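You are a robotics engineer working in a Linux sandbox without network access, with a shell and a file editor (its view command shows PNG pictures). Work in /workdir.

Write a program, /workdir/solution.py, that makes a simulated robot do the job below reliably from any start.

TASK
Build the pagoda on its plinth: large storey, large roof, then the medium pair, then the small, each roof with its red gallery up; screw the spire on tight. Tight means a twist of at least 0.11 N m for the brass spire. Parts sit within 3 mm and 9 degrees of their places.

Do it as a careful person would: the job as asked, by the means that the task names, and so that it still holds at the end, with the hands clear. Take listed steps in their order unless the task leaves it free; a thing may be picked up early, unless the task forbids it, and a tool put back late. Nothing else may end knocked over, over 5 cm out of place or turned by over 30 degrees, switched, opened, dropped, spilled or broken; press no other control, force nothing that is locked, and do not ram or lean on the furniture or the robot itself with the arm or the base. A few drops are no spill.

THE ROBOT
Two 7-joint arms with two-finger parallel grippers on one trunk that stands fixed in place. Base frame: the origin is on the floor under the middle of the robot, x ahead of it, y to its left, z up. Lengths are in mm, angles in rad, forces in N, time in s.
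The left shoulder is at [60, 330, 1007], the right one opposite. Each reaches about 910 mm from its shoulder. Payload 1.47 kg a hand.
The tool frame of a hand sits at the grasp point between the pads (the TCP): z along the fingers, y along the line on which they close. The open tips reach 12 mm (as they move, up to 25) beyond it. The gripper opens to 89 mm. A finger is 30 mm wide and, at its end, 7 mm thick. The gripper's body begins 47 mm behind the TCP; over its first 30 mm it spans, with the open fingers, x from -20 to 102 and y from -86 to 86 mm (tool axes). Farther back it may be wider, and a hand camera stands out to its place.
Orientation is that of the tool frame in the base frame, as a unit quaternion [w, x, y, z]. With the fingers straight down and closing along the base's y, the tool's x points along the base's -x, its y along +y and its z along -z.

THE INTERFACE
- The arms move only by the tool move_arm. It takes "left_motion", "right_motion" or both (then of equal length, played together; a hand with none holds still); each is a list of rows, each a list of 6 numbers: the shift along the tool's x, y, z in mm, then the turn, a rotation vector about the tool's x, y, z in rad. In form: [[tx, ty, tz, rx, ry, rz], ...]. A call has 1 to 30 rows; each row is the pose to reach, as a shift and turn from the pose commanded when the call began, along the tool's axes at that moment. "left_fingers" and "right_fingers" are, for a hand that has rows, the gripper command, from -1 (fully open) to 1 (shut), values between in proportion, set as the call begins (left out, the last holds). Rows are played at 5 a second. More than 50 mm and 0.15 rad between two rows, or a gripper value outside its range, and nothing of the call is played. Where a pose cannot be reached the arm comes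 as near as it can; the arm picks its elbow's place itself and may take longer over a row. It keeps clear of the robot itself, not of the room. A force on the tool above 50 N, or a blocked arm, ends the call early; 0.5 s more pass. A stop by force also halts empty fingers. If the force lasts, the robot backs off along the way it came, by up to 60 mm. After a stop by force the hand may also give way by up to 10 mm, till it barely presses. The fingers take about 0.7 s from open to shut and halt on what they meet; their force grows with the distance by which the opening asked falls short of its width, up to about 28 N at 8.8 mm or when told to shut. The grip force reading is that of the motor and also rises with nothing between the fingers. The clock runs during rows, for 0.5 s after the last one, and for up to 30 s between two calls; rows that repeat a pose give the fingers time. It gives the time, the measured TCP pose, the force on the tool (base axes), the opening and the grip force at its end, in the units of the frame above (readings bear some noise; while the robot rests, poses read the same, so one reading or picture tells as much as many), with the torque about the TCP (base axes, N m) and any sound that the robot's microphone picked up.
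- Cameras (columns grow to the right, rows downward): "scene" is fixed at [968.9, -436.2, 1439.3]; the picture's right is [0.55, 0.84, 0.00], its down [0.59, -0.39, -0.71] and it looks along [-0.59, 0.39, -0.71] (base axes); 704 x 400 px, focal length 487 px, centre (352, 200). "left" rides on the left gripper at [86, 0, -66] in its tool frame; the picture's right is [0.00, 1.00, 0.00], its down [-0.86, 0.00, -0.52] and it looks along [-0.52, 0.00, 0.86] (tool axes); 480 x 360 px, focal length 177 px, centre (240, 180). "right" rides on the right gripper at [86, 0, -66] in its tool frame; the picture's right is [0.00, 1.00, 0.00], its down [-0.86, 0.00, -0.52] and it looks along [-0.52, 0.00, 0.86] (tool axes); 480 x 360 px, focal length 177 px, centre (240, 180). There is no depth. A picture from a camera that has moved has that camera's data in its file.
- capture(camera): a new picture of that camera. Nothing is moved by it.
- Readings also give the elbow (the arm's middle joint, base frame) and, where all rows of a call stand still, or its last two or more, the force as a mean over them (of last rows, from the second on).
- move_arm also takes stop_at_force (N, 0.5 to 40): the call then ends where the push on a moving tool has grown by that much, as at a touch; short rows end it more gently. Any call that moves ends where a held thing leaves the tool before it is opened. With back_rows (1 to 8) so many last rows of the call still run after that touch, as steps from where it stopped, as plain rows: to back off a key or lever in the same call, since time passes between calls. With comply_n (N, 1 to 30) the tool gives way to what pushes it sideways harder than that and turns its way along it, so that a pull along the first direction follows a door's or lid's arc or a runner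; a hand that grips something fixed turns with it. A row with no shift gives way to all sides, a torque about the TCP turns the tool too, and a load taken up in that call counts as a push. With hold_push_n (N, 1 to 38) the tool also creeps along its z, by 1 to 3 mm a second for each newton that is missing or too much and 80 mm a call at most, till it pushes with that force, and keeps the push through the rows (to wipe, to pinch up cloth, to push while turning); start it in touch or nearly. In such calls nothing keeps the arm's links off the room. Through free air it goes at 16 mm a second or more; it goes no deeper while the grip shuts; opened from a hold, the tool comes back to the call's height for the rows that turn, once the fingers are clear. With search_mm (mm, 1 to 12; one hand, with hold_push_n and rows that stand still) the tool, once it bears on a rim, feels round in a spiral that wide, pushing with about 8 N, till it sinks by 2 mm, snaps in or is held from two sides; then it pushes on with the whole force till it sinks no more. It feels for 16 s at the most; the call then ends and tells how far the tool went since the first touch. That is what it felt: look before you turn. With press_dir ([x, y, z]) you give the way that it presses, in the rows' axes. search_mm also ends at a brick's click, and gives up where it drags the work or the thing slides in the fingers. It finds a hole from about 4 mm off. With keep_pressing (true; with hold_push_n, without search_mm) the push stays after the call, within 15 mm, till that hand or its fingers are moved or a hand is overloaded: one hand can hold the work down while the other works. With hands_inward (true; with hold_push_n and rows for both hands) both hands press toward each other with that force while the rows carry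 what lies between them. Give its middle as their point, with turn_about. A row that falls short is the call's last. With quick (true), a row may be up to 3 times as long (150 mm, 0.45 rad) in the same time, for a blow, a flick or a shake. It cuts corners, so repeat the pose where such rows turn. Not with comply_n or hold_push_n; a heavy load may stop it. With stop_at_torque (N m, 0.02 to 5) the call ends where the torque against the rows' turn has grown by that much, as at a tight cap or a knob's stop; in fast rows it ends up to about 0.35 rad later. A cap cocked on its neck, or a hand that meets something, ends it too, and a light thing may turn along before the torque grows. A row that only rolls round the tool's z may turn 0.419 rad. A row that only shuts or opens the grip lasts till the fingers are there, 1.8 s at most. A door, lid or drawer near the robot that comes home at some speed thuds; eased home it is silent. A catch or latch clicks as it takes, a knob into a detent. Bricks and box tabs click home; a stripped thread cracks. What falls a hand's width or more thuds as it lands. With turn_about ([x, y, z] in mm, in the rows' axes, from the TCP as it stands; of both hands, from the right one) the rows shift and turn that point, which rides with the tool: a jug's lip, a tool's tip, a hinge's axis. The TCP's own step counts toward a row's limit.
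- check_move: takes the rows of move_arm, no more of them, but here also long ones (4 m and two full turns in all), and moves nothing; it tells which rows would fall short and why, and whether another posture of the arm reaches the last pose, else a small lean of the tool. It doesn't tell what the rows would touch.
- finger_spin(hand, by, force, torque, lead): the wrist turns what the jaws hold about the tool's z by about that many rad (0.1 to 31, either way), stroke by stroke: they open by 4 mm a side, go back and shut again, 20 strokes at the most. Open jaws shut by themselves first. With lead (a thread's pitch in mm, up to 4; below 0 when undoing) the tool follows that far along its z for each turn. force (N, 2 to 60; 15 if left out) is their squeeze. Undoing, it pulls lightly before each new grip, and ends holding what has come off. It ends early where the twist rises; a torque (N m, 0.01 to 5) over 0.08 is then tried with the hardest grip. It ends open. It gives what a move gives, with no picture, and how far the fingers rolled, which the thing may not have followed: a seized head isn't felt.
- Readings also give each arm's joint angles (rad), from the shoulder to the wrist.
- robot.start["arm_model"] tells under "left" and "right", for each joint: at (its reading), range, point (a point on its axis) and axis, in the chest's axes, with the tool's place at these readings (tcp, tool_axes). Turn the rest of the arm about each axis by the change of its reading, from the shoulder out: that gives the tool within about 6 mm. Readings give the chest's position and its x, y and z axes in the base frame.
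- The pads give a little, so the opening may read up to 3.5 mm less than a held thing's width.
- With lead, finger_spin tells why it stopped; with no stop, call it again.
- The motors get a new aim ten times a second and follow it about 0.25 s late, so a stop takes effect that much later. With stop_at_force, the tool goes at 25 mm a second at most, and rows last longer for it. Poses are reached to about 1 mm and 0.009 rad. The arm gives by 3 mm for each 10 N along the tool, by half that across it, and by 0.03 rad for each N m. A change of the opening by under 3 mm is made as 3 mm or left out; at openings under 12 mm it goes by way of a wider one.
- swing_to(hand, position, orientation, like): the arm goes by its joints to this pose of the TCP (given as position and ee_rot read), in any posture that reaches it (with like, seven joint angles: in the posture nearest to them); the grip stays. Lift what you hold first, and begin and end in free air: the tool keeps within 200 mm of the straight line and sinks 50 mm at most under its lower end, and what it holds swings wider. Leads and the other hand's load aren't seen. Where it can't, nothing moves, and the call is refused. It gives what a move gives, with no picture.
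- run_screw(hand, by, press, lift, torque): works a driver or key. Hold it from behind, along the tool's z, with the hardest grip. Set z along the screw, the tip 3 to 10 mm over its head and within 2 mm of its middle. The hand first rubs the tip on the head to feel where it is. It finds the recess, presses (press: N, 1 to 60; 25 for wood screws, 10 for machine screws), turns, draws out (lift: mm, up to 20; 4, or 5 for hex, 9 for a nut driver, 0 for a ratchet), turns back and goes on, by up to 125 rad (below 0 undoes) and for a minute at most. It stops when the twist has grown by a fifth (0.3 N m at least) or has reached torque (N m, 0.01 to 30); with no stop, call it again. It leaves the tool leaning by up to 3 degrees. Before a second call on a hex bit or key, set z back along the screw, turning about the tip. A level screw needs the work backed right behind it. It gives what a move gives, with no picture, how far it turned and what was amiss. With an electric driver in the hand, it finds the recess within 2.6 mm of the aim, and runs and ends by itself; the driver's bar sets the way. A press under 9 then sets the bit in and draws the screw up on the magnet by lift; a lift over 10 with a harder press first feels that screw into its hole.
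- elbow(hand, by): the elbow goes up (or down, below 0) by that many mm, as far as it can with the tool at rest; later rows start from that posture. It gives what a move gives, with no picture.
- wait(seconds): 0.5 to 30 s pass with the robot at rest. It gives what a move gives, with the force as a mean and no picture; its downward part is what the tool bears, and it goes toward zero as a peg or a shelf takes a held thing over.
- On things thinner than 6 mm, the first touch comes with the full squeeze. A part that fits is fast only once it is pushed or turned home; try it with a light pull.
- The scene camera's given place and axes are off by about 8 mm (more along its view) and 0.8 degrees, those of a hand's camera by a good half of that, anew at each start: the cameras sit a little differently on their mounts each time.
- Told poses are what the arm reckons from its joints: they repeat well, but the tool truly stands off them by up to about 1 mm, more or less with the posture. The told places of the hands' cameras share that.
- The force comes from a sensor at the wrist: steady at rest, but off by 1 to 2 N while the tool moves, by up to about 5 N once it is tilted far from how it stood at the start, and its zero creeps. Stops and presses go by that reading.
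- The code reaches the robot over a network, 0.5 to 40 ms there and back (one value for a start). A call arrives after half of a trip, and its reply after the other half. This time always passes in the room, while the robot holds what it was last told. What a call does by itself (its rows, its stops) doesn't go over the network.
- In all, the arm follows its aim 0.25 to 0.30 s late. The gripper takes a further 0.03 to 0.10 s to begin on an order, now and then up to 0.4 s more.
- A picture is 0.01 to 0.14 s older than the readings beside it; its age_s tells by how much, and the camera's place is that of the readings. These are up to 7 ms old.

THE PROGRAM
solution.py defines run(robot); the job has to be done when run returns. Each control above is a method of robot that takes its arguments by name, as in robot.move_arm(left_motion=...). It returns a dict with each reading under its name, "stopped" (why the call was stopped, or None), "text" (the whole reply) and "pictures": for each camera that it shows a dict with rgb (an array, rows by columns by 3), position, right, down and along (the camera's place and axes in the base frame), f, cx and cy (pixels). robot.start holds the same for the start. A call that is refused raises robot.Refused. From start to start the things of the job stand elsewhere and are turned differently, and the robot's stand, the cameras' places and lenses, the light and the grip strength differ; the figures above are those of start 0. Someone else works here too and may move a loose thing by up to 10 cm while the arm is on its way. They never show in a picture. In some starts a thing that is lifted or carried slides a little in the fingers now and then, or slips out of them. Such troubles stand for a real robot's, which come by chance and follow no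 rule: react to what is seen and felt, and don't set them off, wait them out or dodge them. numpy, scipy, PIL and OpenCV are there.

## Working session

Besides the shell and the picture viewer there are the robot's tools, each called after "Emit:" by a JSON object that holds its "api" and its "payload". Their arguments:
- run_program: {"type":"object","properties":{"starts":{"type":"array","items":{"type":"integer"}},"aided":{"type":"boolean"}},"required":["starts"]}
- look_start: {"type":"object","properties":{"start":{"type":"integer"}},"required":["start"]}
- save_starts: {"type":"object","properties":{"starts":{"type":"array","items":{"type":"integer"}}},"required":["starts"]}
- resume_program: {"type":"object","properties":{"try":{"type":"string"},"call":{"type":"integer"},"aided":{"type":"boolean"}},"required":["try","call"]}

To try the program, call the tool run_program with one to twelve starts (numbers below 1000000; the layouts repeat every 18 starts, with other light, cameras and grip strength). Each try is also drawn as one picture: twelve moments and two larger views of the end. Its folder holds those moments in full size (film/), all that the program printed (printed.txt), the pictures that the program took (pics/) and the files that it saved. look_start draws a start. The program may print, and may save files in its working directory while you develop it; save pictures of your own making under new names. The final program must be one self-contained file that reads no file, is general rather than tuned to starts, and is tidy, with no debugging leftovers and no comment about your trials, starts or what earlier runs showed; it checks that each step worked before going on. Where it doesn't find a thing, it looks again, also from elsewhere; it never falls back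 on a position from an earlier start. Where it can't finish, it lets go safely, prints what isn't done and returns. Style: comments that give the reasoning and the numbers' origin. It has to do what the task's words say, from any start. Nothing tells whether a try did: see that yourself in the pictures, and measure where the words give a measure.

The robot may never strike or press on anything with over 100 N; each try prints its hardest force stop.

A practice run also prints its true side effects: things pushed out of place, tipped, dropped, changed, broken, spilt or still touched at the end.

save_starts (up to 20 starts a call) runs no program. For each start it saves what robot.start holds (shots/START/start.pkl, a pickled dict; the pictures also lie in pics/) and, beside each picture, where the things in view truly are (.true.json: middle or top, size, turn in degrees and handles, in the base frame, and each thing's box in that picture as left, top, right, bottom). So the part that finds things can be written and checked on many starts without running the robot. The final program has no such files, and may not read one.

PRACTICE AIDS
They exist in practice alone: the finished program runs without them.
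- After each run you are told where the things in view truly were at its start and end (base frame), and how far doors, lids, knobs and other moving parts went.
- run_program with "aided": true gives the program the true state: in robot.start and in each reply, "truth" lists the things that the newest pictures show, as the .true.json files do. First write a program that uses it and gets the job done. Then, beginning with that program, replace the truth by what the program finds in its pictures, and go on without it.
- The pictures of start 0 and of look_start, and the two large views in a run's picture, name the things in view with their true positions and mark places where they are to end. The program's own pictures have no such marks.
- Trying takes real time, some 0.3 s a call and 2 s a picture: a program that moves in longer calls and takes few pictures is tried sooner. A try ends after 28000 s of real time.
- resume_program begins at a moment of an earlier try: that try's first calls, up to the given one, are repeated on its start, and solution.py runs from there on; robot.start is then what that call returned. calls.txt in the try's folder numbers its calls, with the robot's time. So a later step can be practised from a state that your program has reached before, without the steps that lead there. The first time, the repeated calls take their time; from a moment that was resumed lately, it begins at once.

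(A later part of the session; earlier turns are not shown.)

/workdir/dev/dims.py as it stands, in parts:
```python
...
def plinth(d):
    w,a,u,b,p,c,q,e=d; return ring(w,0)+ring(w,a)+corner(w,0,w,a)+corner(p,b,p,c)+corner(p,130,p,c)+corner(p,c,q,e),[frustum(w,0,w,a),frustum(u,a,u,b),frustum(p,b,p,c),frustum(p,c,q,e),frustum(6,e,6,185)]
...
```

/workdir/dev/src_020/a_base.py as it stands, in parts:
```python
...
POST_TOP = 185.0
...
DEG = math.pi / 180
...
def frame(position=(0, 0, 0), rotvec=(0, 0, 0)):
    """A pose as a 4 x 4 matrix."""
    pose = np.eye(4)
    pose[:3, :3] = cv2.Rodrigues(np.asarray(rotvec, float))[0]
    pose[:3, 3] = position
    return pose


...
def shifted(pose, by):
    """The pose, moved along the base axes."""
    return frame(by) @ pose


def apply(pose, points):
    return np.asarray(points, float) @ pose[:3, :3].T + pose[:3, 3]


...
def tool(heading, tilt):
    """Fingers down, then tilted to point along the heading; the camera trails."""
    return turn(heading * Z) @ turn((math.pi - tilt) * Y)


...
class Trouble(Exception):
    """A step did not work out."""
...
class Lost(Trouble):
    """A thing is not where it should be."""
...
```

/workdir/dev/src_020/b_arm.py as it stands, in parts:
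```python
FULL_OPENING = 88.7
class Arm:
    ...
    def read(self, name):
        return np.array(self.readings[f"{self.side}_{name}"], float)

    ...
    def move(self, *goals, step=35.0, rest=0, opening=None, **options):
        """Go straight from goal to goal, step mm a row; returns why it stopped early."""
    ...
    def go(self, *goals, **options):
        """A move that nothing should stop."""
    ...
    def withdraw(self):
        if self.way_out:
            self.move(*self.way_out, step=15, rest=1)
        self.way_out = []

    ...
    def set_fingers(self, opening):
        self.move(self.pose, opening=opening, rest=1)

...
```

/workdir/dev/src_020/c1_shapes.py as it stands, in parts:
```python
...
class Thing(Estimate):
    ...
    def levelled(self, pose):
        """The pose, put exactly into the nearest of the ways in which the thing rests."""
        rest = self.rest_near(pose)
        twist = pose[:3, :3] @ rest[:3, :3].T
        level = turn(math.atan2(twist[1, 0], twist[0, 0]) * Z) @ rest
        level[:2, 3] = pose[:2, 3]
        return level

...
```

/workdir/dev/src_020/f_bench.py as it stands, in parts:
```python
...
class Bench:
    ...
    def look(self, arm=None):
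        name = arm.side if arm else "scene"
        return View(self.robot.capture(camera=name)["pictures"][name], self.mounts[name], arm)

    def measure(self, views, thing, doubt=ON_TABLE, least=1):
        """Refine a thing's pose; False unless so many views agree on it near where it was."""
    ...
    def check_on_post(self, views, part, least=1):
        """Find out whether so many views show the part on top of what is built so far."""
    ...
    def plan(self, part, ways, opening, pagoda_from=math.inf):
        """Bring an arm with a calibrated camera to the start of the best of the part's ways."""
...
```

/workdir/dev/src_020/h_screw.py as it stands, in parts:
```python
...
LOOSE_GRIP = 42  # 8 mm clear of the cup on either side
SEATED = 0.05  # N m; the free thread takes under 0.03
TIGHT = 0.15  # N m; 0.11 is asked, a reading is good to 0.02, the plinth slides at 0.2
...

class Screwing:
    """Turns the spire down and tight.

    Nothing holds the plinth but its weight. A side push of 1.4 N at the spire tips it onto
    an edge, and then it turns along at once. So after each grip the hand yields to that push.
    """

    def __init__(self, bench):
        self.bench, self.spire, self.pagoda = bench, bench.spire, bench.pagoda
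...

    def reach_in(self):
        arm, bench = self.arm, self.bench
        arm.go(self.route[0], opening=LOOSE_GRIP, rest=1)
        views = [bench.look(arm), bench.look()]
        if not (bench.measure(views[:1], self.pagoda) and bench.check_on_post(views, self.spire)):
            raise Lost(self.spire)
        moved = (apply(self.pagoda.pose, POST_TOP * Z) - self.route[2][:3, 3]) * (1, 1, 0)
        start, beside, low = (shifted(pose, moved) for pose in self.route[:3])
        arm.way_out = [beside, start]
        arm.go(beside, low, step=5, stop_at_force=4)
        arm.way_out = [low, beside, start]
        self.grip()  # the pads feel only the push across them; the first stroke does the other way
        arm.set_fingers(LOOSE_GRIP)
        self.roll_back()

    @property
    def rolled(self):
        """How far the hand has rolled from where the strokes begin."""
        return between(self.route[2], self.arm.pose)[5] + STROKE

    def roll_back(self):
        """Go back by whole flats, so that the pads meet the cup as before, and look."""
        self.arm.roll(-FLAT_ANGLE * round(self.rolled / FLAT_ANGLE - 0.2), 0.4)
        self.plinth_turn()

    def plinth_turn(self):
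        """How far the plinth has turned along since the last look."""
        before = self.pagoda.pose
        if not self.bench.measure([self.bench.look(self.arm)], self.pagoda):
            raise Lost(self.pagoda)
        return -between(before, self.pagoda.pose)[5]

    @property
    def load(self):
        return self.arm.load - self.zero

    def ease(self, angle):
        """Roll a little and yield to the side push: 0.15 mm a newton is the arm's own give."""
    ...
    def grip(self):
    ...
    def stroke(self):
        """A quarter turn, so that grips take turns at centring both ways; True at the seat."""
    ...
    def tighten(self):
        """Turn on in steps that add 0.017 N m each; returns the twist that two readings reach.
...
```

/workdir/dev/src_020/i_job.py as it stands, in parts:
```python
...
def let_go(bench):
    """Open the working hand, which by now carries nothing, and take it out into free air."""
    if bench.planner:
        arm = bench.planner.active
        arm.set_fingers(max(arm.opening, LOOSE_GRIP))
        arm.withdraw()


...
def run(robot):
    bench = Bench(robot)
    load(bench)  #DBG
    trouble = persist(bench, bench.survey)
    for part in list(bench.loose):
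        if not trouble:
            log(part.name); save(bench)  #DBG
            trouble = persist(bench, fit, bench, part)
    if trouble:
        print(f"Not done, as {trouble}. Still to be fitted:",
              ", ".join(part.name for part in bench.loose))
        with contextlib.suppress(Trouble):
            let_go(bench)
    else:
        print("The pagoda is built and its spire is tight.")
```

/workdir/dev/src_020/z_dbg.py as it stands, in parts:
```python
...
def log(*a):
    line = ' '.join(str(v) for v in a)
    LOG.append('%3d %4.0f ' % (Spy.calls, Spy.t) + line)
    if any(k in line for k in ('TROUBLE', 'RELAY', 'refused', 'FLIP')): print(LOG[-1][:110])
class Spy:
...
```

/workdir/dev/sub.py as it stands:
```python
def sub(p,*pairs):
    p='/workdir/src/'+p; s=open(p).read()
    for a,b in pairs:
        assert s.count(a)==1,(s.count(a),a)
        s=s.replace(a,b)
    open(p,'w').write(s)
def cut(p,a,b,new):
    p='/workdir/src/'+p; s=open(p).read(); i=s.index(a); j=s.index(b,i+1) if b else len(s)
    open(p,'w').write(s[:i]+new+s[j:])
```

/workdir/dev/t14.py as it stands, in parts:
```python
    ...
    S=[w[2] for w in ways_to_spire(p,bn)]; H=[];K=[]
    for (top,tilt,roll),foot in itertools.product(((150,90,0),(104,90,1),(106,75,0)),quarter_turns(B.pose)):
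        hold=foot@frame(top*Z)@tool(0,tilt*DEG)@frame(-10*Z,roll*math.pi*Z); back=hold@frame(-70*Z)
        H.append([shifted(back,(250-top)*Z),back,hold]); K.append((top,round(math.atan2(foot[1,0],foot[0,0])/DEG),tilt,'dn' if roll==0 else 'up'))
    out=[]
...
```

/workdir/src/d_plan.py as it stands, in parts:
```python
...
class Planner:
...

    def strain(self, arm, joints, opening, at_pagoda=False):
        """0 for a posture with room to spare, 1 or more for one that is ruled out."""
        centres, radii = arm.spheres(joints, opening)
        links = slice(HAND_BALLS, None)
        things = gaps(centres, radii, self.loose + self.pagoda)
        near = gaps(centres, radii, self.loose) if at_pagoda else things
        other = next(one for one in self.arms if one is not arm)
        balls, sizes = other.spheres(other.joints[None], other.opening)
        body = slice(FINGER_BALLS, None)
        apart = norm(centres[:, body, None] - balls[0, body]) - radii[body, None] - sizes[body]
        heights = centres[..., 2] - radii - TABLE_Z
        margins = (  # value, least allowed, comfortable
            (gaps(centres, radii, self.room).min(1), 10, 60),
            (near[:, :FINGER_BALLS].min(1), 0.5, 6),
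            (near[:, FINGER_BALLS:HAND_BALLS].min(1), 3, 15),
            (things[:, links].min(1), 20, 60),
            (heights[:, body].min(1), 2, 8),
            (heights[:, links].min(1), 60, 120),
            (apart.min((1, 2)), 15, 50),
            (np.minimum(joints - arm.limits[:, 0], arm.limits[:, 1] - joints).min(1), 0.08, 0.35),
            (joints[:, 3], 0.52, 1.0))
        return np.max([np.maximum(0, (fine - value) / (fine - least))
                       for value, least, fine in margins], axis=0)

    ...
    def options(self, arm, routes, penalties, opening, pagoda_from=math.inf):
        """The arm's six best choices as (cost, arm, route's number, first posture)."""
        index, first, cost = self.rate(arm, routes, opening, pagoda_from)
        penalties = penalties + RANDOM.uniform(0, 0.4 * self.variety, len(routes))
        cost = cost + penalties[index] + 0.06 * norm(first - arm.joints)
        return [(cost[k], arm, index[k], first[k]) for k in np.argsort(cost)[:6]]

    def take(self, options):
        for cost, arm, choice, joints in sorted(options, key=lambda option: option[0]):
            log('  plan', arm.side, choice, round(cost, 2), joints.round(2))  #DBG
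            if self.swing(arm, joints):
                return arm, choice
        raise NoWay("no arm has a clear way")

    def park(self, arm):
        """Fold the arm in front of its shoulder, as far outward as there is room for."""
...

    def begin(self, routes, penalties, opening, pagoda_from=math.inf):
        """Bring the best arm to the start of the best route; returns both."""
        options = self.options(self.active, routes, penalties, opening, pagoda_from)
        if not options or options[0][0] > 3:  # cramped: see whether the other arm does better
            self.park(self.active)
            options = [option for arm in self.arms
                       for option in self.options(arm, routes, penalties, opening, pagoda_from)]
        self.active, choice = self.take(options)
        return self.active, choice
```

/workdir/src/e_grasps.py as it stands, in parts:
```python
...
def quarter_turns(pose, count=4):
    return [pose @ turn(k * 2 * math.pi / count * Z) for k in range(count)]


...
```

```bash
cd /workdir && cat > /tmp/p5.py <<'EOF'
import sys; sys.path.insert(0,'dev')
from sub import *
cut('h_screw.py','class Screwing:','    def reach_in','''def ways_to_eaves(pagoda):
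    """A level hand, its camera down, passes under the turning one to the top roof's eaves."""
    for foot in quarter_turns(pagoda.levelled(pagoda.pose)):
        hold = foot @ frame([-15, 0, pagoda.height - 25]) @ tool(0, 90 * DEG)
        yield [hold @ frame([-30, 0, -110]), hold @ frame(-60 * Z), hold]


class Screwing:
    """Turns the spire down and tight, while the other hand steadies the pagoda.

    Where that hand can't reach, only its weight holds the plinth. A side push of 1.4 N at the
    spire then tips it onto an edge, and it turns along. So the turning hand yields to that push.
    """

    def __init__(self, bench):
        self.bench, self.spire, self.pagoda = bench, bench.spire, bench.pagoda
        self.arm, _, self.route = bench.plan(self.spire, ways_to_spire, LOOSE_GRIP, 1)
        self.helper = bench.planner.other(self.arm)
        self.steadied, self.zero = False, None

    def run(self):
        self.reach_in()
        try:
            self.steady()
            self.turn_down()
        finally:
            self.arm.set_fingers(LOOSE_GRIP)
            if self.helper.way_out:
                self.helper.set_fingers(FULL_OPENING)
                self.bench.planner.retire(self.helper)
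        self.arm.withdraw()
        self.check_spire()

    def check_spire(self):
        bench = self.bench
        views = [bench.look(self.arm), bench.look()]
        if not (bench.measure(views[:1], self.pagoda) and bench.check_on_post(views, self.spire)):
            raise Lost(self.spire)

''')
cut('h_screw.py','    def reach_in','    @property\n    def rolled','''    def reach_in(self):
        arm = self.arm
        arm.go(self.route[0], opening=LOOSE_GRIP, rest=1)
        self.check_spire()
        moved = (apply(self.pagoda.pose, POST_TOP * Z) - self.route[2][:3, 3]) * (1, 1, 0)
        start, beside, low = (shifted(pose, moved) for pose in self.route[:3])
        arm.way_out = [beside, start]
        arm.go(beside, low, step=5, stop_at_force=4)
        arm.way_out = [low, beside, start]

    def steady(self):
        """Take hold of the top roof, and by it of the square post."""
        helper, planner = self.helper, self.bench.planner
        routes = list(ways_to_eaves(self.pagoda))
        with contextlib.suppress(NoWay):
            _, choice = planner.take(planner.options(helper, routes, 0, FULL_OPENING, 1))
            start, before, hold = routes[choice]
            helper.way_out = [before, start]
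            helper.go(before, opening=FULL_OPENING, rest=1)
            if not helper.move(hold, step=5, stop_at_force=3):
                helper.set_fingers(0)
                self.steadied = abs(helper.opening - 68) < 3.5  # the small roof's width
        log('  STEADY', self.steadied, helper.opening, helper.read('contact_force'))  #DBG

    def turn_down(self):
        self.grip()  # the pads feel only the push across them; the first stroke does the other way
        self.arm.set_fingers(LOOSE_GRIP)
        self.roll_back()
        twist = 0
        for _ in range(24):  # the thread has four turns, or 16 strokes
            if twist >= SEATED or self.stroke():
                twist = self.tighten()
                if twist >= TIGHT:
                    return
        raise Trouble("the spire does not get tight")

''')
sub('h_screw.py',('''        """How far the plinth has turned along since the last look."""
''','''        """How far the plinth has turned along since the last look."""
        if self.steadied:
            self.bench.look(self.arm); log('   TRUE', *[Spy.T[k]['yaw'] for k in ('pagoda plinth', 'brass spire') if k in Spy.T])  #DBG
            return 0
'''))
sub('d_plan.py',("        other = next(one for one in self.arms if one is not arm)\n","        other = self.other(arm)\n"),
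("    def strain(self,",'''    def other(self, arm):
        return next(one for one in self.arms if one is not arm)

    def strain(self,'''),
("    def begin(self,",'''    def retire(self, arm):
        """Take the open hand away from the work and, if there is a way, park it."""
        arm.withdraw()
        with contextlib.suppress(NoWay):
            self.park(arm)

    def begin(self,'''),("(apart.min((1, 2)), 15, 50)","(apart.min((1, 2)), 20, 60)"))
cut('i_job.py','''        with contextlib.suppress(Trouble):
            let_go''',None,'''        with contextlib.suppress(Trouble):
            let_go(bench)
    else:
        bench.planner.retire(bench.planner.active)
        print("The pagoda is built and its spire is tight.")
''')
sub('z_dbg.py',("'refused', 'FLIP')","'refused', 'FLIP', 'STEADY False')"))
EOF
python3 /tmp/p5.py; export OMP_NUM_THREADS=1; sed -i 's/itertools.product(((150,90,0),(104,90,1),(106,75,0))/itertools.product(((151,90,0),)/; s/frame(-10\*Z,roll/frame(-15*Z,roll/; s/H.append(\[shifted(back,(250-top)\*Z),back,hold\])/H.append([hold@frame([-30,0,-110]),back,hold])/' dev/t14.py; (timeout 550 python3 dev/t3.py "range(0,9)" > /tmp/a0 2>&1 & timeout 550 python3 dev/t3.py "range(9,18)" > /tmp/a1 2>&1; wait); cat /tmp/a0 /tmp/a1; ./build.sh
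```

```text
 0 park 40 0.1 | R  194 1.7 | R  234 0.8 | R  164 1.3 | R  186 3.8 | R  151 2.2 | R  177 2.2 | L  182 1.6 | R6  0.7 33s
 1 park 40 0.1 | L  182 1.8 | L  259 0.9 | L  189 1.1 | R  228 0.9 | R  189 4.2 | R  194 2.2 | R  112 2.0 | R30 3.5 24s
 2 park 40 0.1 | R  212 1.7 | R  236 0.8 | L  230 0.6 | R  156 2.0 | R  183 1.5 | L  240 2.1 | L  160 1.6 | R8  0.7 29s
 3 park 40 0.1 | L  247 1.3 | L  261 0.6 | L  258 1.0 | L  208 1.2 | R  172 2.0 | R  196 1.8 | L  258 1.4 | L0  0.7 30s
 4 park 40 0.1 | R  187 1.5 | R  169 0.9 | L  235 1.0 | R  219 2.7 | R  176 4.1 | R  174 2.2 | L  174 1.8 | R2  3.2 36s
 5 park 40 0.1 | L  237 0.8 | L  270 1.2 | L  253 0.7 | L  220 0.9 | L  248 1.2 | L  262 0.7 | L  183 1.6 | L26 0.7 30s
 6 park 60 1.1 | L  183 1.6 | L  262 0.6 | L  245 0.9 | L  280 1.9 | L  242 1.0 | L  254 1.2 | L  199 2.4 | L26 0.7 24s
 7 park 40 0.1 | L  184 1.4 | L  254 0.9 | L  245 0.8 | R  169 2.9 | R  142 2.4 | R  196 1.3 | R  252 0.9 | R7  0.6 26s
 8 park 40 0.1 | L  154 1.4 | L  247 0.7 | L  237 1.0 | L  270 1.7 | R  170 1.8 | R  209 3.0 | R  170 1.9 | R6  0.6 26s
 9 park 40 0.1 | R  229 1.3 | R  173 1.1 | R  226 0.8 | R  228 2.6 | R  134 2.8 | R  177 1.3 | L  178 1.6 | R8  0.7 23s
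10 park 40 0.1 | L  169 1.4 | L  251 0.6 | L  233 0.9 | L  219 1.2 | R  199 1.4 | R  182 1.7 | L  252 1.0 | L30 0.6 29s
11 park 40 0.1 | L  149 1.2 | L  219 0.7 | L  217 1.3 | L  232 1.5 | R  206 2.9 | L  224 2.2 | L  229 1.3 | L18 0.6 33s
12 park 40 0.1 | L  262 1.9 | L  270 0.6 | L  186 1.2 | L  239 0.9 | RH  71 4.4 | L  261 1.0 | L  265 2.2 | L20 0.6 31s
13 park 40 0.1 | L  189 2.0 | L  262 0.8 | L  192 0.8 | L  169 1.3 | RH 195 5.4 | L  197 2.2 | L  188 1.4 | L10 1.6 24s
14 park 40 0.1 | L  251 1.3 | L  265 0.6 | L  248 1.0 | L  261 0.8 | L  195 1.1 | L  257 2.4 | L  254 1.5 | L28 0.7 24s
15 park 40 0.1 | L  144 1.8 | L  226 0.7 | L  144 1.4 | L  233 1.1 | L  207 3.9 | L  265 1.2 | L  224 1.4 | L0  0.6 35s
16 park 40 0.1 | L  206 1.2 | L  252 0.7 | L  233 0.8 | L  238 1.2 | L  181 1.8 | L  242 1.2 | L  169 2.8 | L29 0.6 24s
17 park 40 0.1 | L  215 2.8 | L  272 0.5 | L  255 0.9 | L  192 1.9 | L  252 1.9 | L  264 1.5 | R  112 2.8 | R8  0.6 25s
1932 solution.py
```

Emit:
{"api": "run_program", "payload": {"starts": [45,44,49,42,32], "aided": true}}

```text
start 45: the program ran to its end; ended at 546 s after 335 calls; force stops 0; side effects: none; picture: runs/021_start45/film.png
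truly, at the start (base frame, mm): pagoda plinth middle [662.0, -100.0, 853.0], turned -118.0 degrees; large pagoda storey middle [552.0, -163.0, 776.0], turned -90.0 degrees; large pagoda roof middle [647.0, 50.0, 772.0], turned -72.0 degrees; medium pagoda storey middle [543.0, 76.0, 774.0], turned 148.0 degrees; medium pagoda roof middle [686.0, -221.0, 772.0], turned 4.0 degrees; small pagoda storey middle [571.0, -275.0, 772.0], turned -42.0 degrees; small pagoda roof middle [543.0, -83.0, 772.0], turned -165.0 degrees; brass spire middle [541.0, 202.0, 769.0], turned -40.0 degrees
truly, at the end (base frame, mm): pagoda plinth middle [662.0, -101.0, 853.0], turned -120.0 degrees; large pagoda roof middle [662.0, -101.0, 825.0], turned -120.0 degrees; medium pagoda roof middle [662.0, -101.0, 876.0], turned -30.0 degrees; small pagoda roof middle [662.0, -100.0, 924.0], turned -120.0 degrees; brass spire middle [662.0, -101.0, 971.0], turned 11.0 degrees
truly, parts that move: right bench drawer slides from 0 (shut) to 320 (open) mm: 0 at the start, 0 to 0 on the way, 0 at the end; disc player open catch slides from 0 (shut) to 6 (open) mm: -0 at the start, -0 to -0 on the way, -0 at the end; disc player skip key slides from 0 (shut) to 2 (open) mm: -0 at the start, -0 to -0 on the way, -0 at the end; disc player play key slides from 0 (shut) to 2 (open) mm: -0 at the start, -0 to -0 on the way, -0 at the end; eject key slides from 0 (shut) to 8 (open) mm: -0 at the start, -0 to -0 on the way, -0 at the end; radio volume dial turns from 0 (shut) to 270 (open) degrees: 0 at the start, 0 to 0 on the way, 0 at the end; radio rewind key slides from 0 (shut) to 2 (open) mm: -0 at the start, -0 to -0 on the way, -0 at the end; disc player lid turns from 0 (shut) to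 100 (open) degrees: 0.1 at the start, 0.1 to 0.1 on the way, 0.1 at the end
211  354   STEADY False 40.7 [-0.3 -0.1 -0.7]
The pagoda is built and its spire is tight.
calls 335 t 546.3 cpu 55 real 685

start 44: the program ran to its end; ended at 658 s after 464 calls; force stops 0; side effects: none; picture: runs/021_start44/film.png
truly, at the start (base frame, mm): pagoda plinth middle [567.0, -14.0, 853.0], turned -68.0 degrees; large pagoda storey middle [445.0, -134.0, 776.0], turned 82.0 degrees; large pagoda roof middle [556.0, 218.0, 772.0], turned 172.0 degrees; medium pagoda storey middle [442.0, 206.0, 774.0], turned 17.0 degrees; medium pagoda roof middle [580.0, -173.0, 772.0], turned -97.0 degrees; small pagoda storey middle [466.0, -210.0, 772.0], turned 149.0 degrees; small pagoda roof middle [437.0, -1.0, 772.0], turned -92.0 degrees; brass spire middle [459.0, 89.0, 769.0], turned -92.0 degrees; fabric mist bottle middle [610.0, -504.0, 1191.0], turned -100.0 degrees; new paperback middle [708.0, 92.0, 782.0], turned -97.0 degrees; recipe card middle [695.0, 260.0, 761.0], turned -86.0 degrees; paperback book middle [705.0, 90.0, 768.0], turned -84.0 degrees; cassette middle [690.0, -210.0, 764.0], turned -82.0 degrees; cassette middle [695.0, -80.0, 764.0], turned -100.0 degrees; right bench drawer middle [589.0, 85.0, 645.0], slid to 0.0 (shut 0.0, open 320.0)
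truly, at the end (base frame, mm): pagoda plinth middle [568.0, -15.0, 853.0], turned -71.0 degrees; large pagoda storey middle [568.0, -15.0, 798.0], turned 109.0 degrees; large pagoda roof middle [568.0, -15.0, 825.0], turned 109.0 degrees; medium pagoda storey middle [568.0, -15.0, 851.0], turned 109.0 degrees; medium pagoda roof middle [568.0, -15.0, 876.0], turned -71.0 degrees; small pagoda storey middle [568.0, -14.0, 900.0], turned -161.0 degrees; small pagoda roof middle [568.0, -15.0, 924.0], turned -66.0 degrees; brass spire middle [568.0, -15.0, 971.0], turned 138.0 degrees; fabric mist bottle middle [610.0, -504.0, 1191.0], turned -100.0 degrees
truly, parts that move: right bench drawer slides from 0 (shut) to 320 (open) mm: 0 at the start, 0 to 0 on the way, 0 at the end; disc player play key slides from 0 (shut) to 2 (open) mm: -0 at the start, -0 to -0 on the way, -0 at the end; disc player skip key slides from 0 (shut) to 2 (open) mm: -0 at the start, -0 to -0 on the way, -0 at the end; disc player open catch slides from 0 (shut) to 6 (open) mm: -0 at the start, -0 to -0 on the way, -0 at the end; eject key slides from 0 (shut) to 8 (open) mm: -0 at the start, -0 to -0 on the way, -0 at the end; radio volume dial turns from 0 (shut) to 270 (open) degrees: 0 at the start, 0 to 0 on the way, 0 at the end; disc player lid turns from 0 (shut) to 100 (open) degrees: 0.1 at the start, 0.1 to 0.1 on the way, 0.1 at the end
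The pagoda is built and its spire is tight.
calls 464 t 658.1 cpu 49 real 1139

start 49: the program ran to its end; ended at 690 s after 527 calls; force stops 0; side effects: none; picture: runs/021_start49/film.png
truly, at the start (base frame, mm): pagoda plinth middle [683.0, 66.0, 853.0], turned -180.0 degrees; large pagoda storey middle [576.0, -37.0, 776.0], turned 89.0 degrees; large pagoda roof middle [571.0, 192.0, 772.0], turned 15.0 degrees; medium pagoda storey middle [690.0, 258.0, 774.0], turned 15.0 degrees; medium pagoda roof middle [585.0, -135.0, 772.0], turned -126.0 degrees; small pagoda storey middle [686.0, -36.0, 772.0], turned 160.0 degrees; small pagoda roof middle [566.0, 57.0, 772.0], turned 163.0 degrees; brass spire middle [571.0, 307.0, 769.0], turned 148.0 degrees; fabric mist bottle middle [710.0, -454.0, 1191.0], turned -100.0 degrees
truly, at the end (base frame, mm): pagoda plinth middle [684.0, 67.0, 853.0], turned 178.0 degrees; large pagoda roof middle [685.0, 67.0, 825.0], turned -2.0 degrees; medium pagoda roof middle [684.0, 67.0, 876.0], turned -90.0 degrees; small pagoda roof middle [684.0, 67.0, 924.0], turned -178.0 degrees; brass spire middle [684.0, 67.0, 971.0], turned -103.0 degrees
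truly, parts that move: disc player play key slides from 0 (shut) to 2 (open) mm: -0 at the start, -0 to -0 on the way, -0 at the end; disc player skip key slides from 0 (shut) to 2 (open) mm: -0 at the start, -0 to -0 on the way, -0 at the end; disc player open catch slides from 0 (shut) to 6 (open) mm: -0 at the start, -0 to -0 on the way, -0 at the end; right bench drawer slides from 0 (shut) to 320 (open) mm: 0 at the start, 0 to 0 on the way, 0 at the end; eject key slides from 0 (shut) to 8 (open) mm: -0 at the start, -0 to -0 on the way, -0 at the end; radio rewind key slides from 0 (shut) to 2 (open) mm: -0 at the start, -0 to -0 on the way, -0 at the end; radio volume dial turns from 0 (shut) to 270 (open) degrees: 0 at the start, 0 to 0 on the way, 0 at the end; radio play key slides from 0 (shut) to 2 (open) mm: -0 at the start, -0 to -0 on the way, -0 at the end
215  354 refused ^^^
  File "solution.py", line 120, in call
    raise Trouble(f"the robot refused a move ({re
The pagoda is built and its spire is tight.
calls 526 t 689.7 cpu 58 real 1112

start 42: the program ran to its end; ended at 749 s after 524 calls; force stops 18, the hardest at 91 N; side effects: none; picture: runs/021_start42/film.png
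truly, at the start (base frame, mm): pagoda plinth middle [470.0, -55.0, 853.0], turned -90.0 degrees; large pagoda storey middle [428.0, -153.0, 776.0], turned 1.0 degrees; large pagoda roof middle [467.0, 96.0, 772.0], turned -106.0 degrees; medium pagoda storey middle [350.0, 144.0, 774.0], turned -72.0 degrees; medium pagoda roof middle [481.0, -259.0, 772.0], turned -61.0 degrees; small pagoda storey middle [340.0, 50.0, 772.0], turned -86.0 degrees; small pagoda roof middle [343.0, -83.0, 772.0], turned 7.0 degrees; brass spire middle [290.0, 179.0, 768.0], turned -106.0 degrees; new paperback middle [608.0, 42.0, 782.0], turned -97.0 degrees; recipe card middle [595.0, 210.0, 761.0], turned -86.0 degrees; paperback book middle [605.0, 40.0, 768.0], turned -84.0 degrees; cassette middle [590.0, -260.0, 764.0], turned -82.0 degrees; eject key middle [622.0, -484.0, 905.0], slid to -0.0 (shut 0.0, open 8.0); cassette middle [595.0, -130.0, 764.0], turned -100.0 degrees; recipe card middle [695.0, 225.0, 761.0], turned -93.0 degrees; rubber stamp middle [750.0, 110.0, 799.0], turned -90.0 degrees
truly, at the end (base frame, mm): pagoda plinth middle [471.0, -54.0, 853.0], turned -91.0 degrees; large pagoda storey middle [471.0, -54.0, 798.0], turned -2.0 degrees; large pagoda roof middle [471.0, -54.0, 825.0], turned -89.0 degrees; medium pagoda storey middle [470.0, -54.0, 851.0], turned -2.0 degrees; medium pagoda roof middle [471.0, -54.0, 876.0], turned -2.0 degrees; small pagoda storey middle [470.0, -54.0, 900.0], turned 179.0 degrees; small pagoda roof middle [471.0, -54.0, 924.0], turned 90.0 degrees; brass spire middle [471.0, -54.0, 971.0], turned -98.0 degrees; fabric mist bottle middle [510.0, -554.0, 1191.0], turned -100.0 degrees; boxed cassette middle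 [577.0, -602.0, 1179.0], turned 180.0 degrees; boxed cassette middle [595.0, -600.0, 1179.0], turned 180.0 degrees; boxed cassette middle [614.0, -599.0, 1179.0], turned 180.0 degrees
truly, parts that move: eject key slides from 0 (shut) to 8 (open) mm: -0 at the start, -0 to -0 on the way, -0 at the end; right bench drawer slides from 0 (shut) to 320 (open) mm: 0 at the start, 0 to 0 on the way, 0 at the end; disc player open catch slides from 0 (shut) to 6 (open) mm: -0 at the start, -0 to -0 on the way, -0 at the end; disc player play key slides from 0 (shut) to 2 (open) mm: -0 at the start, -0 to -0 on the way, -0 at the end; disc player skip key slides from 0 (shut) to 2 (open) mm: -0 at the start, -0 to -0 on the way, -0 at the end; radio rewind key slides from 0 (shut) to 2 (open) mm: -0 at the start, -0 to -0 on the way, -0 at the end; disc player lid turns from 0 (shut) to 100 (open) degrees: 0.1 at the start, 0.1 to 0.1 on the way, 0.1 at the end; radio power key slides from 0 (shut) to 2 (open) mm: -0 at the start, -0 to -0 on the way, -0 at the end
 10   14 TROUBLE no arm has a clear way
 28   43 TROUBLE no arm has a clear way
 47   76 TROUBLE no arm has a clear way
145  247 refused ^^^
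  File "solution.py", line 120, in call
    raise Trouble(f"the robot refused a move ({re
158  262 refused ^^^
  File "solution.py", line 120, in call
    raise Trouble(f"the robot refused a move ({re
The pagoda is built and its spire is tight.
calls 522 t 749.1 cpu 87 real 1156

start 32: the program ran to its end; ended at 639 s after 467 calls; force stops 0; side effects: none; picture: runs/021_start32/film.png
truly, at the start (base frame, mm): pagoda plinth middle [623.0, 217.0, 853.0], turned -90.0 degrees; large pagoda storey middle [501.0, 182.0, 776.0], turned 2.0 degrees; large pagoda roof middle [614.0, 376.0, 772.0], turned 173.0 degrees; medium pagoda storey middle [526.0, 261.0, 774.0], turned 145.0 degrees; medium pagoda roof middle [617.0, -38.0, 772.0], turned -114.0 degrees; small pagoda storey middle [569.0, 109.0, 772.0], turned 18.0 degrees; small pagoda roof middle [577.0, -143.0, 772.0], turned -86.0 degrees; brass spire middle [444.0, 306.0, 769.0], turned -32.0 degrees; cassette middle [740.0, -110.0, 764.0], turned -82.0 degrees; cassette middle [745.0, 20.0, 764.0], turned -100.0 degrees; eject key middle [771.0, -334.0, 905.0], slid to -0.0 (shut 0.0, open 8.0); radio volume dial middle [808.0, -335.0, 1027.0], turned to 0.0 degrees (shut 0.0, open 270.0); radio rewind key middle [798.0, -342.0, 970.0], slid to -0.0 (shut 0.0, open 2.0)
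truly, at the end (base frame, mm): pagoda plinth middle [625.0, 217.0, 853.0], turned -89.0 degrees; large pagoda roof middle [626.0, 217.0, 825.0], turned -179.0 degrees; medium pagoda storey middle [626.0, 217.0, 851.0], turned 91.0 degrees; medium pagoda roof middle [626.0, 217.0, 876.0], turned -89.0 degrees; small pagoda storey middle [626.0, 217.0, 900.0], turned 1.0 degrees; small pagoda roof middle [625.0, 217.0, 924.0], turned -86.0 degrees; brass spire middle [625.0, 217.0, 971.0], turned -160.0 degrees
truly, parts that move: eject key slides from 0 (shut) to 8 (open) mm: -0 at the start, -0 to -0 on the way, -0 at the end; radio volume dial turns from 0 (shut) to 270 (open) degrees: 0 at the start, 0 to 0 on the way, 0 at the end; radio rewind key slides from 0 (shut) to 2 (open) mm: -0 at the start, -0 to -0 on the way, -0 at the end; right bench drawer slides from 0 (shut) to 320 (open) mm: 0 at the start, 0 to 0 on the way, 0 at the end; disc player play key slides from 0 (shut) to 2 (open) mm: -0 at the start, -0 to -0 on the way, -0 at the end; disc player skip key slides from 0 (shut) to 2 (open) mm: -0 at the start, -0 to -0 on the way, -0 at the end; disc player open catch slides from 0 (shut) to 6 (open) mm: -0 at the start, -0 to -0 on the way, -0 at the end; radio play key slides from 0 (shut) to 2 (open) mm: -0 at the start, -0 to -0 on the way, -0 at the end
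The pagoda is built and its spire is tight.
calls 467 t 639.1 cpu 49 real 1016
```

```bash
cd /workdir; sed 's/np.float64//g' runs/021_start42/log.txt | grep -v ' saw \|lower\|on post' | awk '$1<=160' | cut -c1-210 | head -75
```

```text
  3    0 corner [ 276. -267.]
  3    0   find plinth [1.11 0.05](array([469., -58.]), (1.0)) large storey [1.29 0.34](array([ 427., -157.]), (1.0)) large roof [1.66 0.26](array([464.,  94.]), (1.0)) medium storey [1.75 0.76](array([348., 14
  3    0   plan right 18 1.07 [-0.1  -0.99 -0.52  2.34 -0.43  1.71 -2.57]
  5    8      > swing_to stops so far: 1, the hardest at 64 N | stopped (right hand): the force on the tool passed its limit at 64 N (the readings are from after the stop); the commanded pose is now the measure
  5    8   plan right 23 1.1 [-0.17 -0.96 -0.49  2.34 -0.4   1.69 -1.56]
  6   10      > swing_to stops so far: 2, the hardest at 64 N | stopped (right hand): the force on the tool passed its limit at 64 N (the readings are from after the stop); the commanded pose is now the measure
  6   10   plan right 23 1.1 [-0.07 -1.01 -0.53  2.34 -0.45  1.73 -1.49]
  7   11      > swing_to stops so far: 3, the hardest at 68 N | stopped (right hand): the force on the tool passed its limit at 68 N (the readings are from after the stop); the commanded pose is now the measure
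  7   11   plan right 23 1.1 [-0.5  -0.85 -0.33  2.36 -0.25  1.6  -1.78]
  8   12      > swing_to stops so far: 4, the hardest at 68 N | stopped (right hand): the force on the tool passed its limit at 64 N (the readings are from after the stop); the commanded pose is now the measure
  8   12   plan right 23 1.11 [-0.59 -0.83 -0.28  2.36 -0.21  1.59 -1.83]
  9   13      > swing_to stops so far: 5, the hardest at 68 N | stopped (right hand): the force on the tool passed its limit at 62 N (the readings are from after the stop); the commanded pose is now the measure
  9   13   plan right 23 1.11 [-0.6  -0.83 -0.27  2.36 -0.2   1.59 -1.84]
 10   14      > swing_to stops so far: 6, the hardest at 68 N | stopped (right hand): the force on the tool passed its limit at 57 N (the readings are from after the stop); the commanded pose is now the measure
 10   14 TROUBLE no arm has a clear way
 11   15      > move_arm stops so far: 6, the hardest at 68 N
 11   15   plan left 25 0.51 [ 1.21  0.17 -0.5   1.67  0.08  1.32  0.52]
 12   18      > swing_to stops so far: 6, the hardest at 68 N
 13   20      > swing_to stops so far: 6, the hardest at 68 N
 14   21      > move_arm stops so far: 6, the hardest at 68 N
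 16   24      > move_arm stops so far: 6, the hardest at 68 N
 18   26      > move_arm stops so far: 6, the hardest at 68 N
 20   26   find large storey [1.45 0.3 ](array([ 426., -151.]), (1.0)) large roof [1.3  0.34](array([466.,  98.]), (1.0)) medium storey [1.52 1.01](array([347., 146.]), (1.0)) medium roof [1.83 0.31](array([ 48
 20   26   plan right 18 1.21 [-0.21 -0.94 -0.47  2.35 -0.38  1.67 -2.64]
 21   36      > swing_to stops so far: 7, the hardest at 68 N | stopped (right hand): the force on the tool passed its limit at 62 N (the readings are from after the stop); the commanded pose is now the measure
 21   36   plan right 18 1.3 [-0.37 -0.89 -0.4   2.35 -0.31  1.63 -2.74]
 22   37      > swing_to stops so far: 8, the hardest at 68 N | stopped (right hand): the force on the tool passed its limit at 64 N (the readings are from after the stop); the commanded pose is now the measure
 22   37   plan right 23 1.31 [-0.34 -0.9  -0.41  2.35 -0.32  1.64 -1.68]
 23   38      > swing_to stops so far: 9, the hardest at 70 N | stopped (right hand): the force on the tool passed its limit at 70 N (the readings are from after the stop); the commanded pose is now the measure
 23   38   plan right 23 1.31 [-0.04 -1.02 -0.54  2.33 -0.46  1.74 -1.48]
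 24   39      > swing_to stops so far: 10, the hardest at 91 N | stopped (right hand): the force on the tool passed its limit at 91 N (the readings are from after the stop); the commanded pose is now the measur
 24   39   plan right 23 1.31 [-0.39 -0.88 -0.39  2.36 -0.3   1.63 -1.71]
 25   40      > swing_to stops so far: 11, the hardest at 91 N | stopped (right hand): the force on the tool passed its limit at 65 N (the readings are from after the stop); the commanded pose is now the measur
 25   40   plan right 23 1.31 [-0.47 -0.86 -0.35  2.36 -0.26  1.61 -1.76]
 26   41      > swing_to stops so far: 11, the hardest at 91 N
 27   42      > swing_to stops so far: 11, the hardest at 91 N
 28   43      > swing_to stops so far: 12, the hardest at 91 N | stopped (right hand): the force on the tool passed its limit at 62 N (the readings are from after the stop); the commanded pose is now the measur
 28   43 TROUBLE no arm has a clear way
 29   44      > move_arm stops so far: 12, the hardest at 91 N
 29   44   plan left 5 0.82 [ 0.41  0.49  0.5   1.26 -0.23  1.45 -2.43]
 30   47      > swing_to stops so far: 12, the hardest at 91 N
 31   50      > swing_to stops so far: 12, the hardest at 91 N
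 32   52      > swing_to stops so far: 12, the hardest at 91 N
 33   53      > move_arm stops so far: 12, the hardest at 91 N
 35   56      > move_arm stops so far: 12, the hardest at 91 N
 37   58      > move_arm stops so far: 12, the hardest at 91 N
 39   58   find large storey [1.45 0.5 ](array([ 426., -156.]), (1.0)) large roof [2.22 0.17](array([467.,  96.]), (1.0)) medium storey [1.51 0.76](array([351., 142.]), (1.0)) medium roof [1.02 0.66](array([ 47
 39   58   plan right 21 1.46 [-0.9  -0.79 -0.09  2.37 -0.06  1.56  0.08]
 40   68      > swing_to stops so far: 13, the hardest at 91 N | stopped (right hand): the force on the tool passed its limit at 78 N (the readings are from after the stop); the commanded pose is now the measur
 40   68   plan right 21 1.46 [-0.95 -0.79 -0.06  2.37 -0.04  1.56  0.05]
 41   69      > swing_to stops so far: 14, the hardest at 91 N | stopped (right hand): the force on the tool passed its limit at 62 N (the readings are from after the stop); the commanded pose is now the measur
 41   69   plan right 21 1.46 [-0.69 -0.81 -0.22  2.37 -0.16  1.58  0.21]
 42   70      > swing_to stops so far: 15, the hardest at 91 N | stopped (right hand): the force on the tool passed its limit at 69 N (the readings are from after the stop); the commanded pose is now the measur
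 42   70   plan right 21 1.47 [-0.66 -0.82 -0.24  2.37 -0.17  1.58  0.22]
 43   71      > swing_to stops so far: 16, the hardest at 91 N | stopped (right hand): the force on the tool passed its limit at 64 N (the readings are from after the stop); the commanded pose is now the measur
 43   71   plan right 21 1.47 [-0.65 -0.82 -0.24  2.37 -0.18  1.58  0.23]
 44   72      > swing_to stops so far: 17, the hardest at 91 N | stopped (right hand): the force on the tool passed its limit at 80 N (the readings are from after the stop); the commanded pose is now the measur
 44   72   plan right 21 1.47 [-1.09 -0.78  0.03  2.37  0.02  1.56 -0.03]
 45   74      > swing_to stops so far: 17, the hardest at 91 N
 46   75      > swing_to stops so far: 17, the hardest at 91 N
 47   76      > swing_to stops so far: 18, the hardest at 91 N | stopped (right hand): the force on the tool passed its limit at 67 N (the readings are from after the stop); the commanded pose is now the measur
 47   76 TROUBLE no arm has a clear way
 48   77      > move_arm stops so far: 18, the hardest at 91 N
 48   77   plan left 6 0.85 [ 0.45  0.24  0.49  1.59 -0.11  1.34 -2.36]
 49   79      > swing_to stops so far: 18, the hardest at 91 N
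 50   81      > swing_to stops so far: 18, the hardest at 91 N
 51   82      > move_arm stops so far: 18, the hardest at 91 N
 53   84      > move_arm stops so far: 18, the hardest at 91 N
 55   87      > move_arm stops so far: 18, the hardest at 91 N
 57   87   find large storey [2.18 0.57](array([ 428., -156.]), (1.0)) large roof [2.19 0.27](array([463.,  94.]), (1.0)) medium storey [1.97 0.97](array([346., 141.]), (1.0)) medium roof [1.48 0.68](array([ 48
 57   87   plan right 12 1.62 [ 0.3  -1.01 -0.54  2.33 -0.46  1.73 -2.53]
 58   98      > swing_to stops so far: 18, the hardest at 91 N
 59  100      > swing_to stops so far: 18, the hardest at 91 N
 59  100   plan left 5 0.58 [ 0.34  0.52  0.62  1.25 -0.3   1.46 -2.39]
 60  102      > swing_to stops so far: 18, the hardest at 91 N
```

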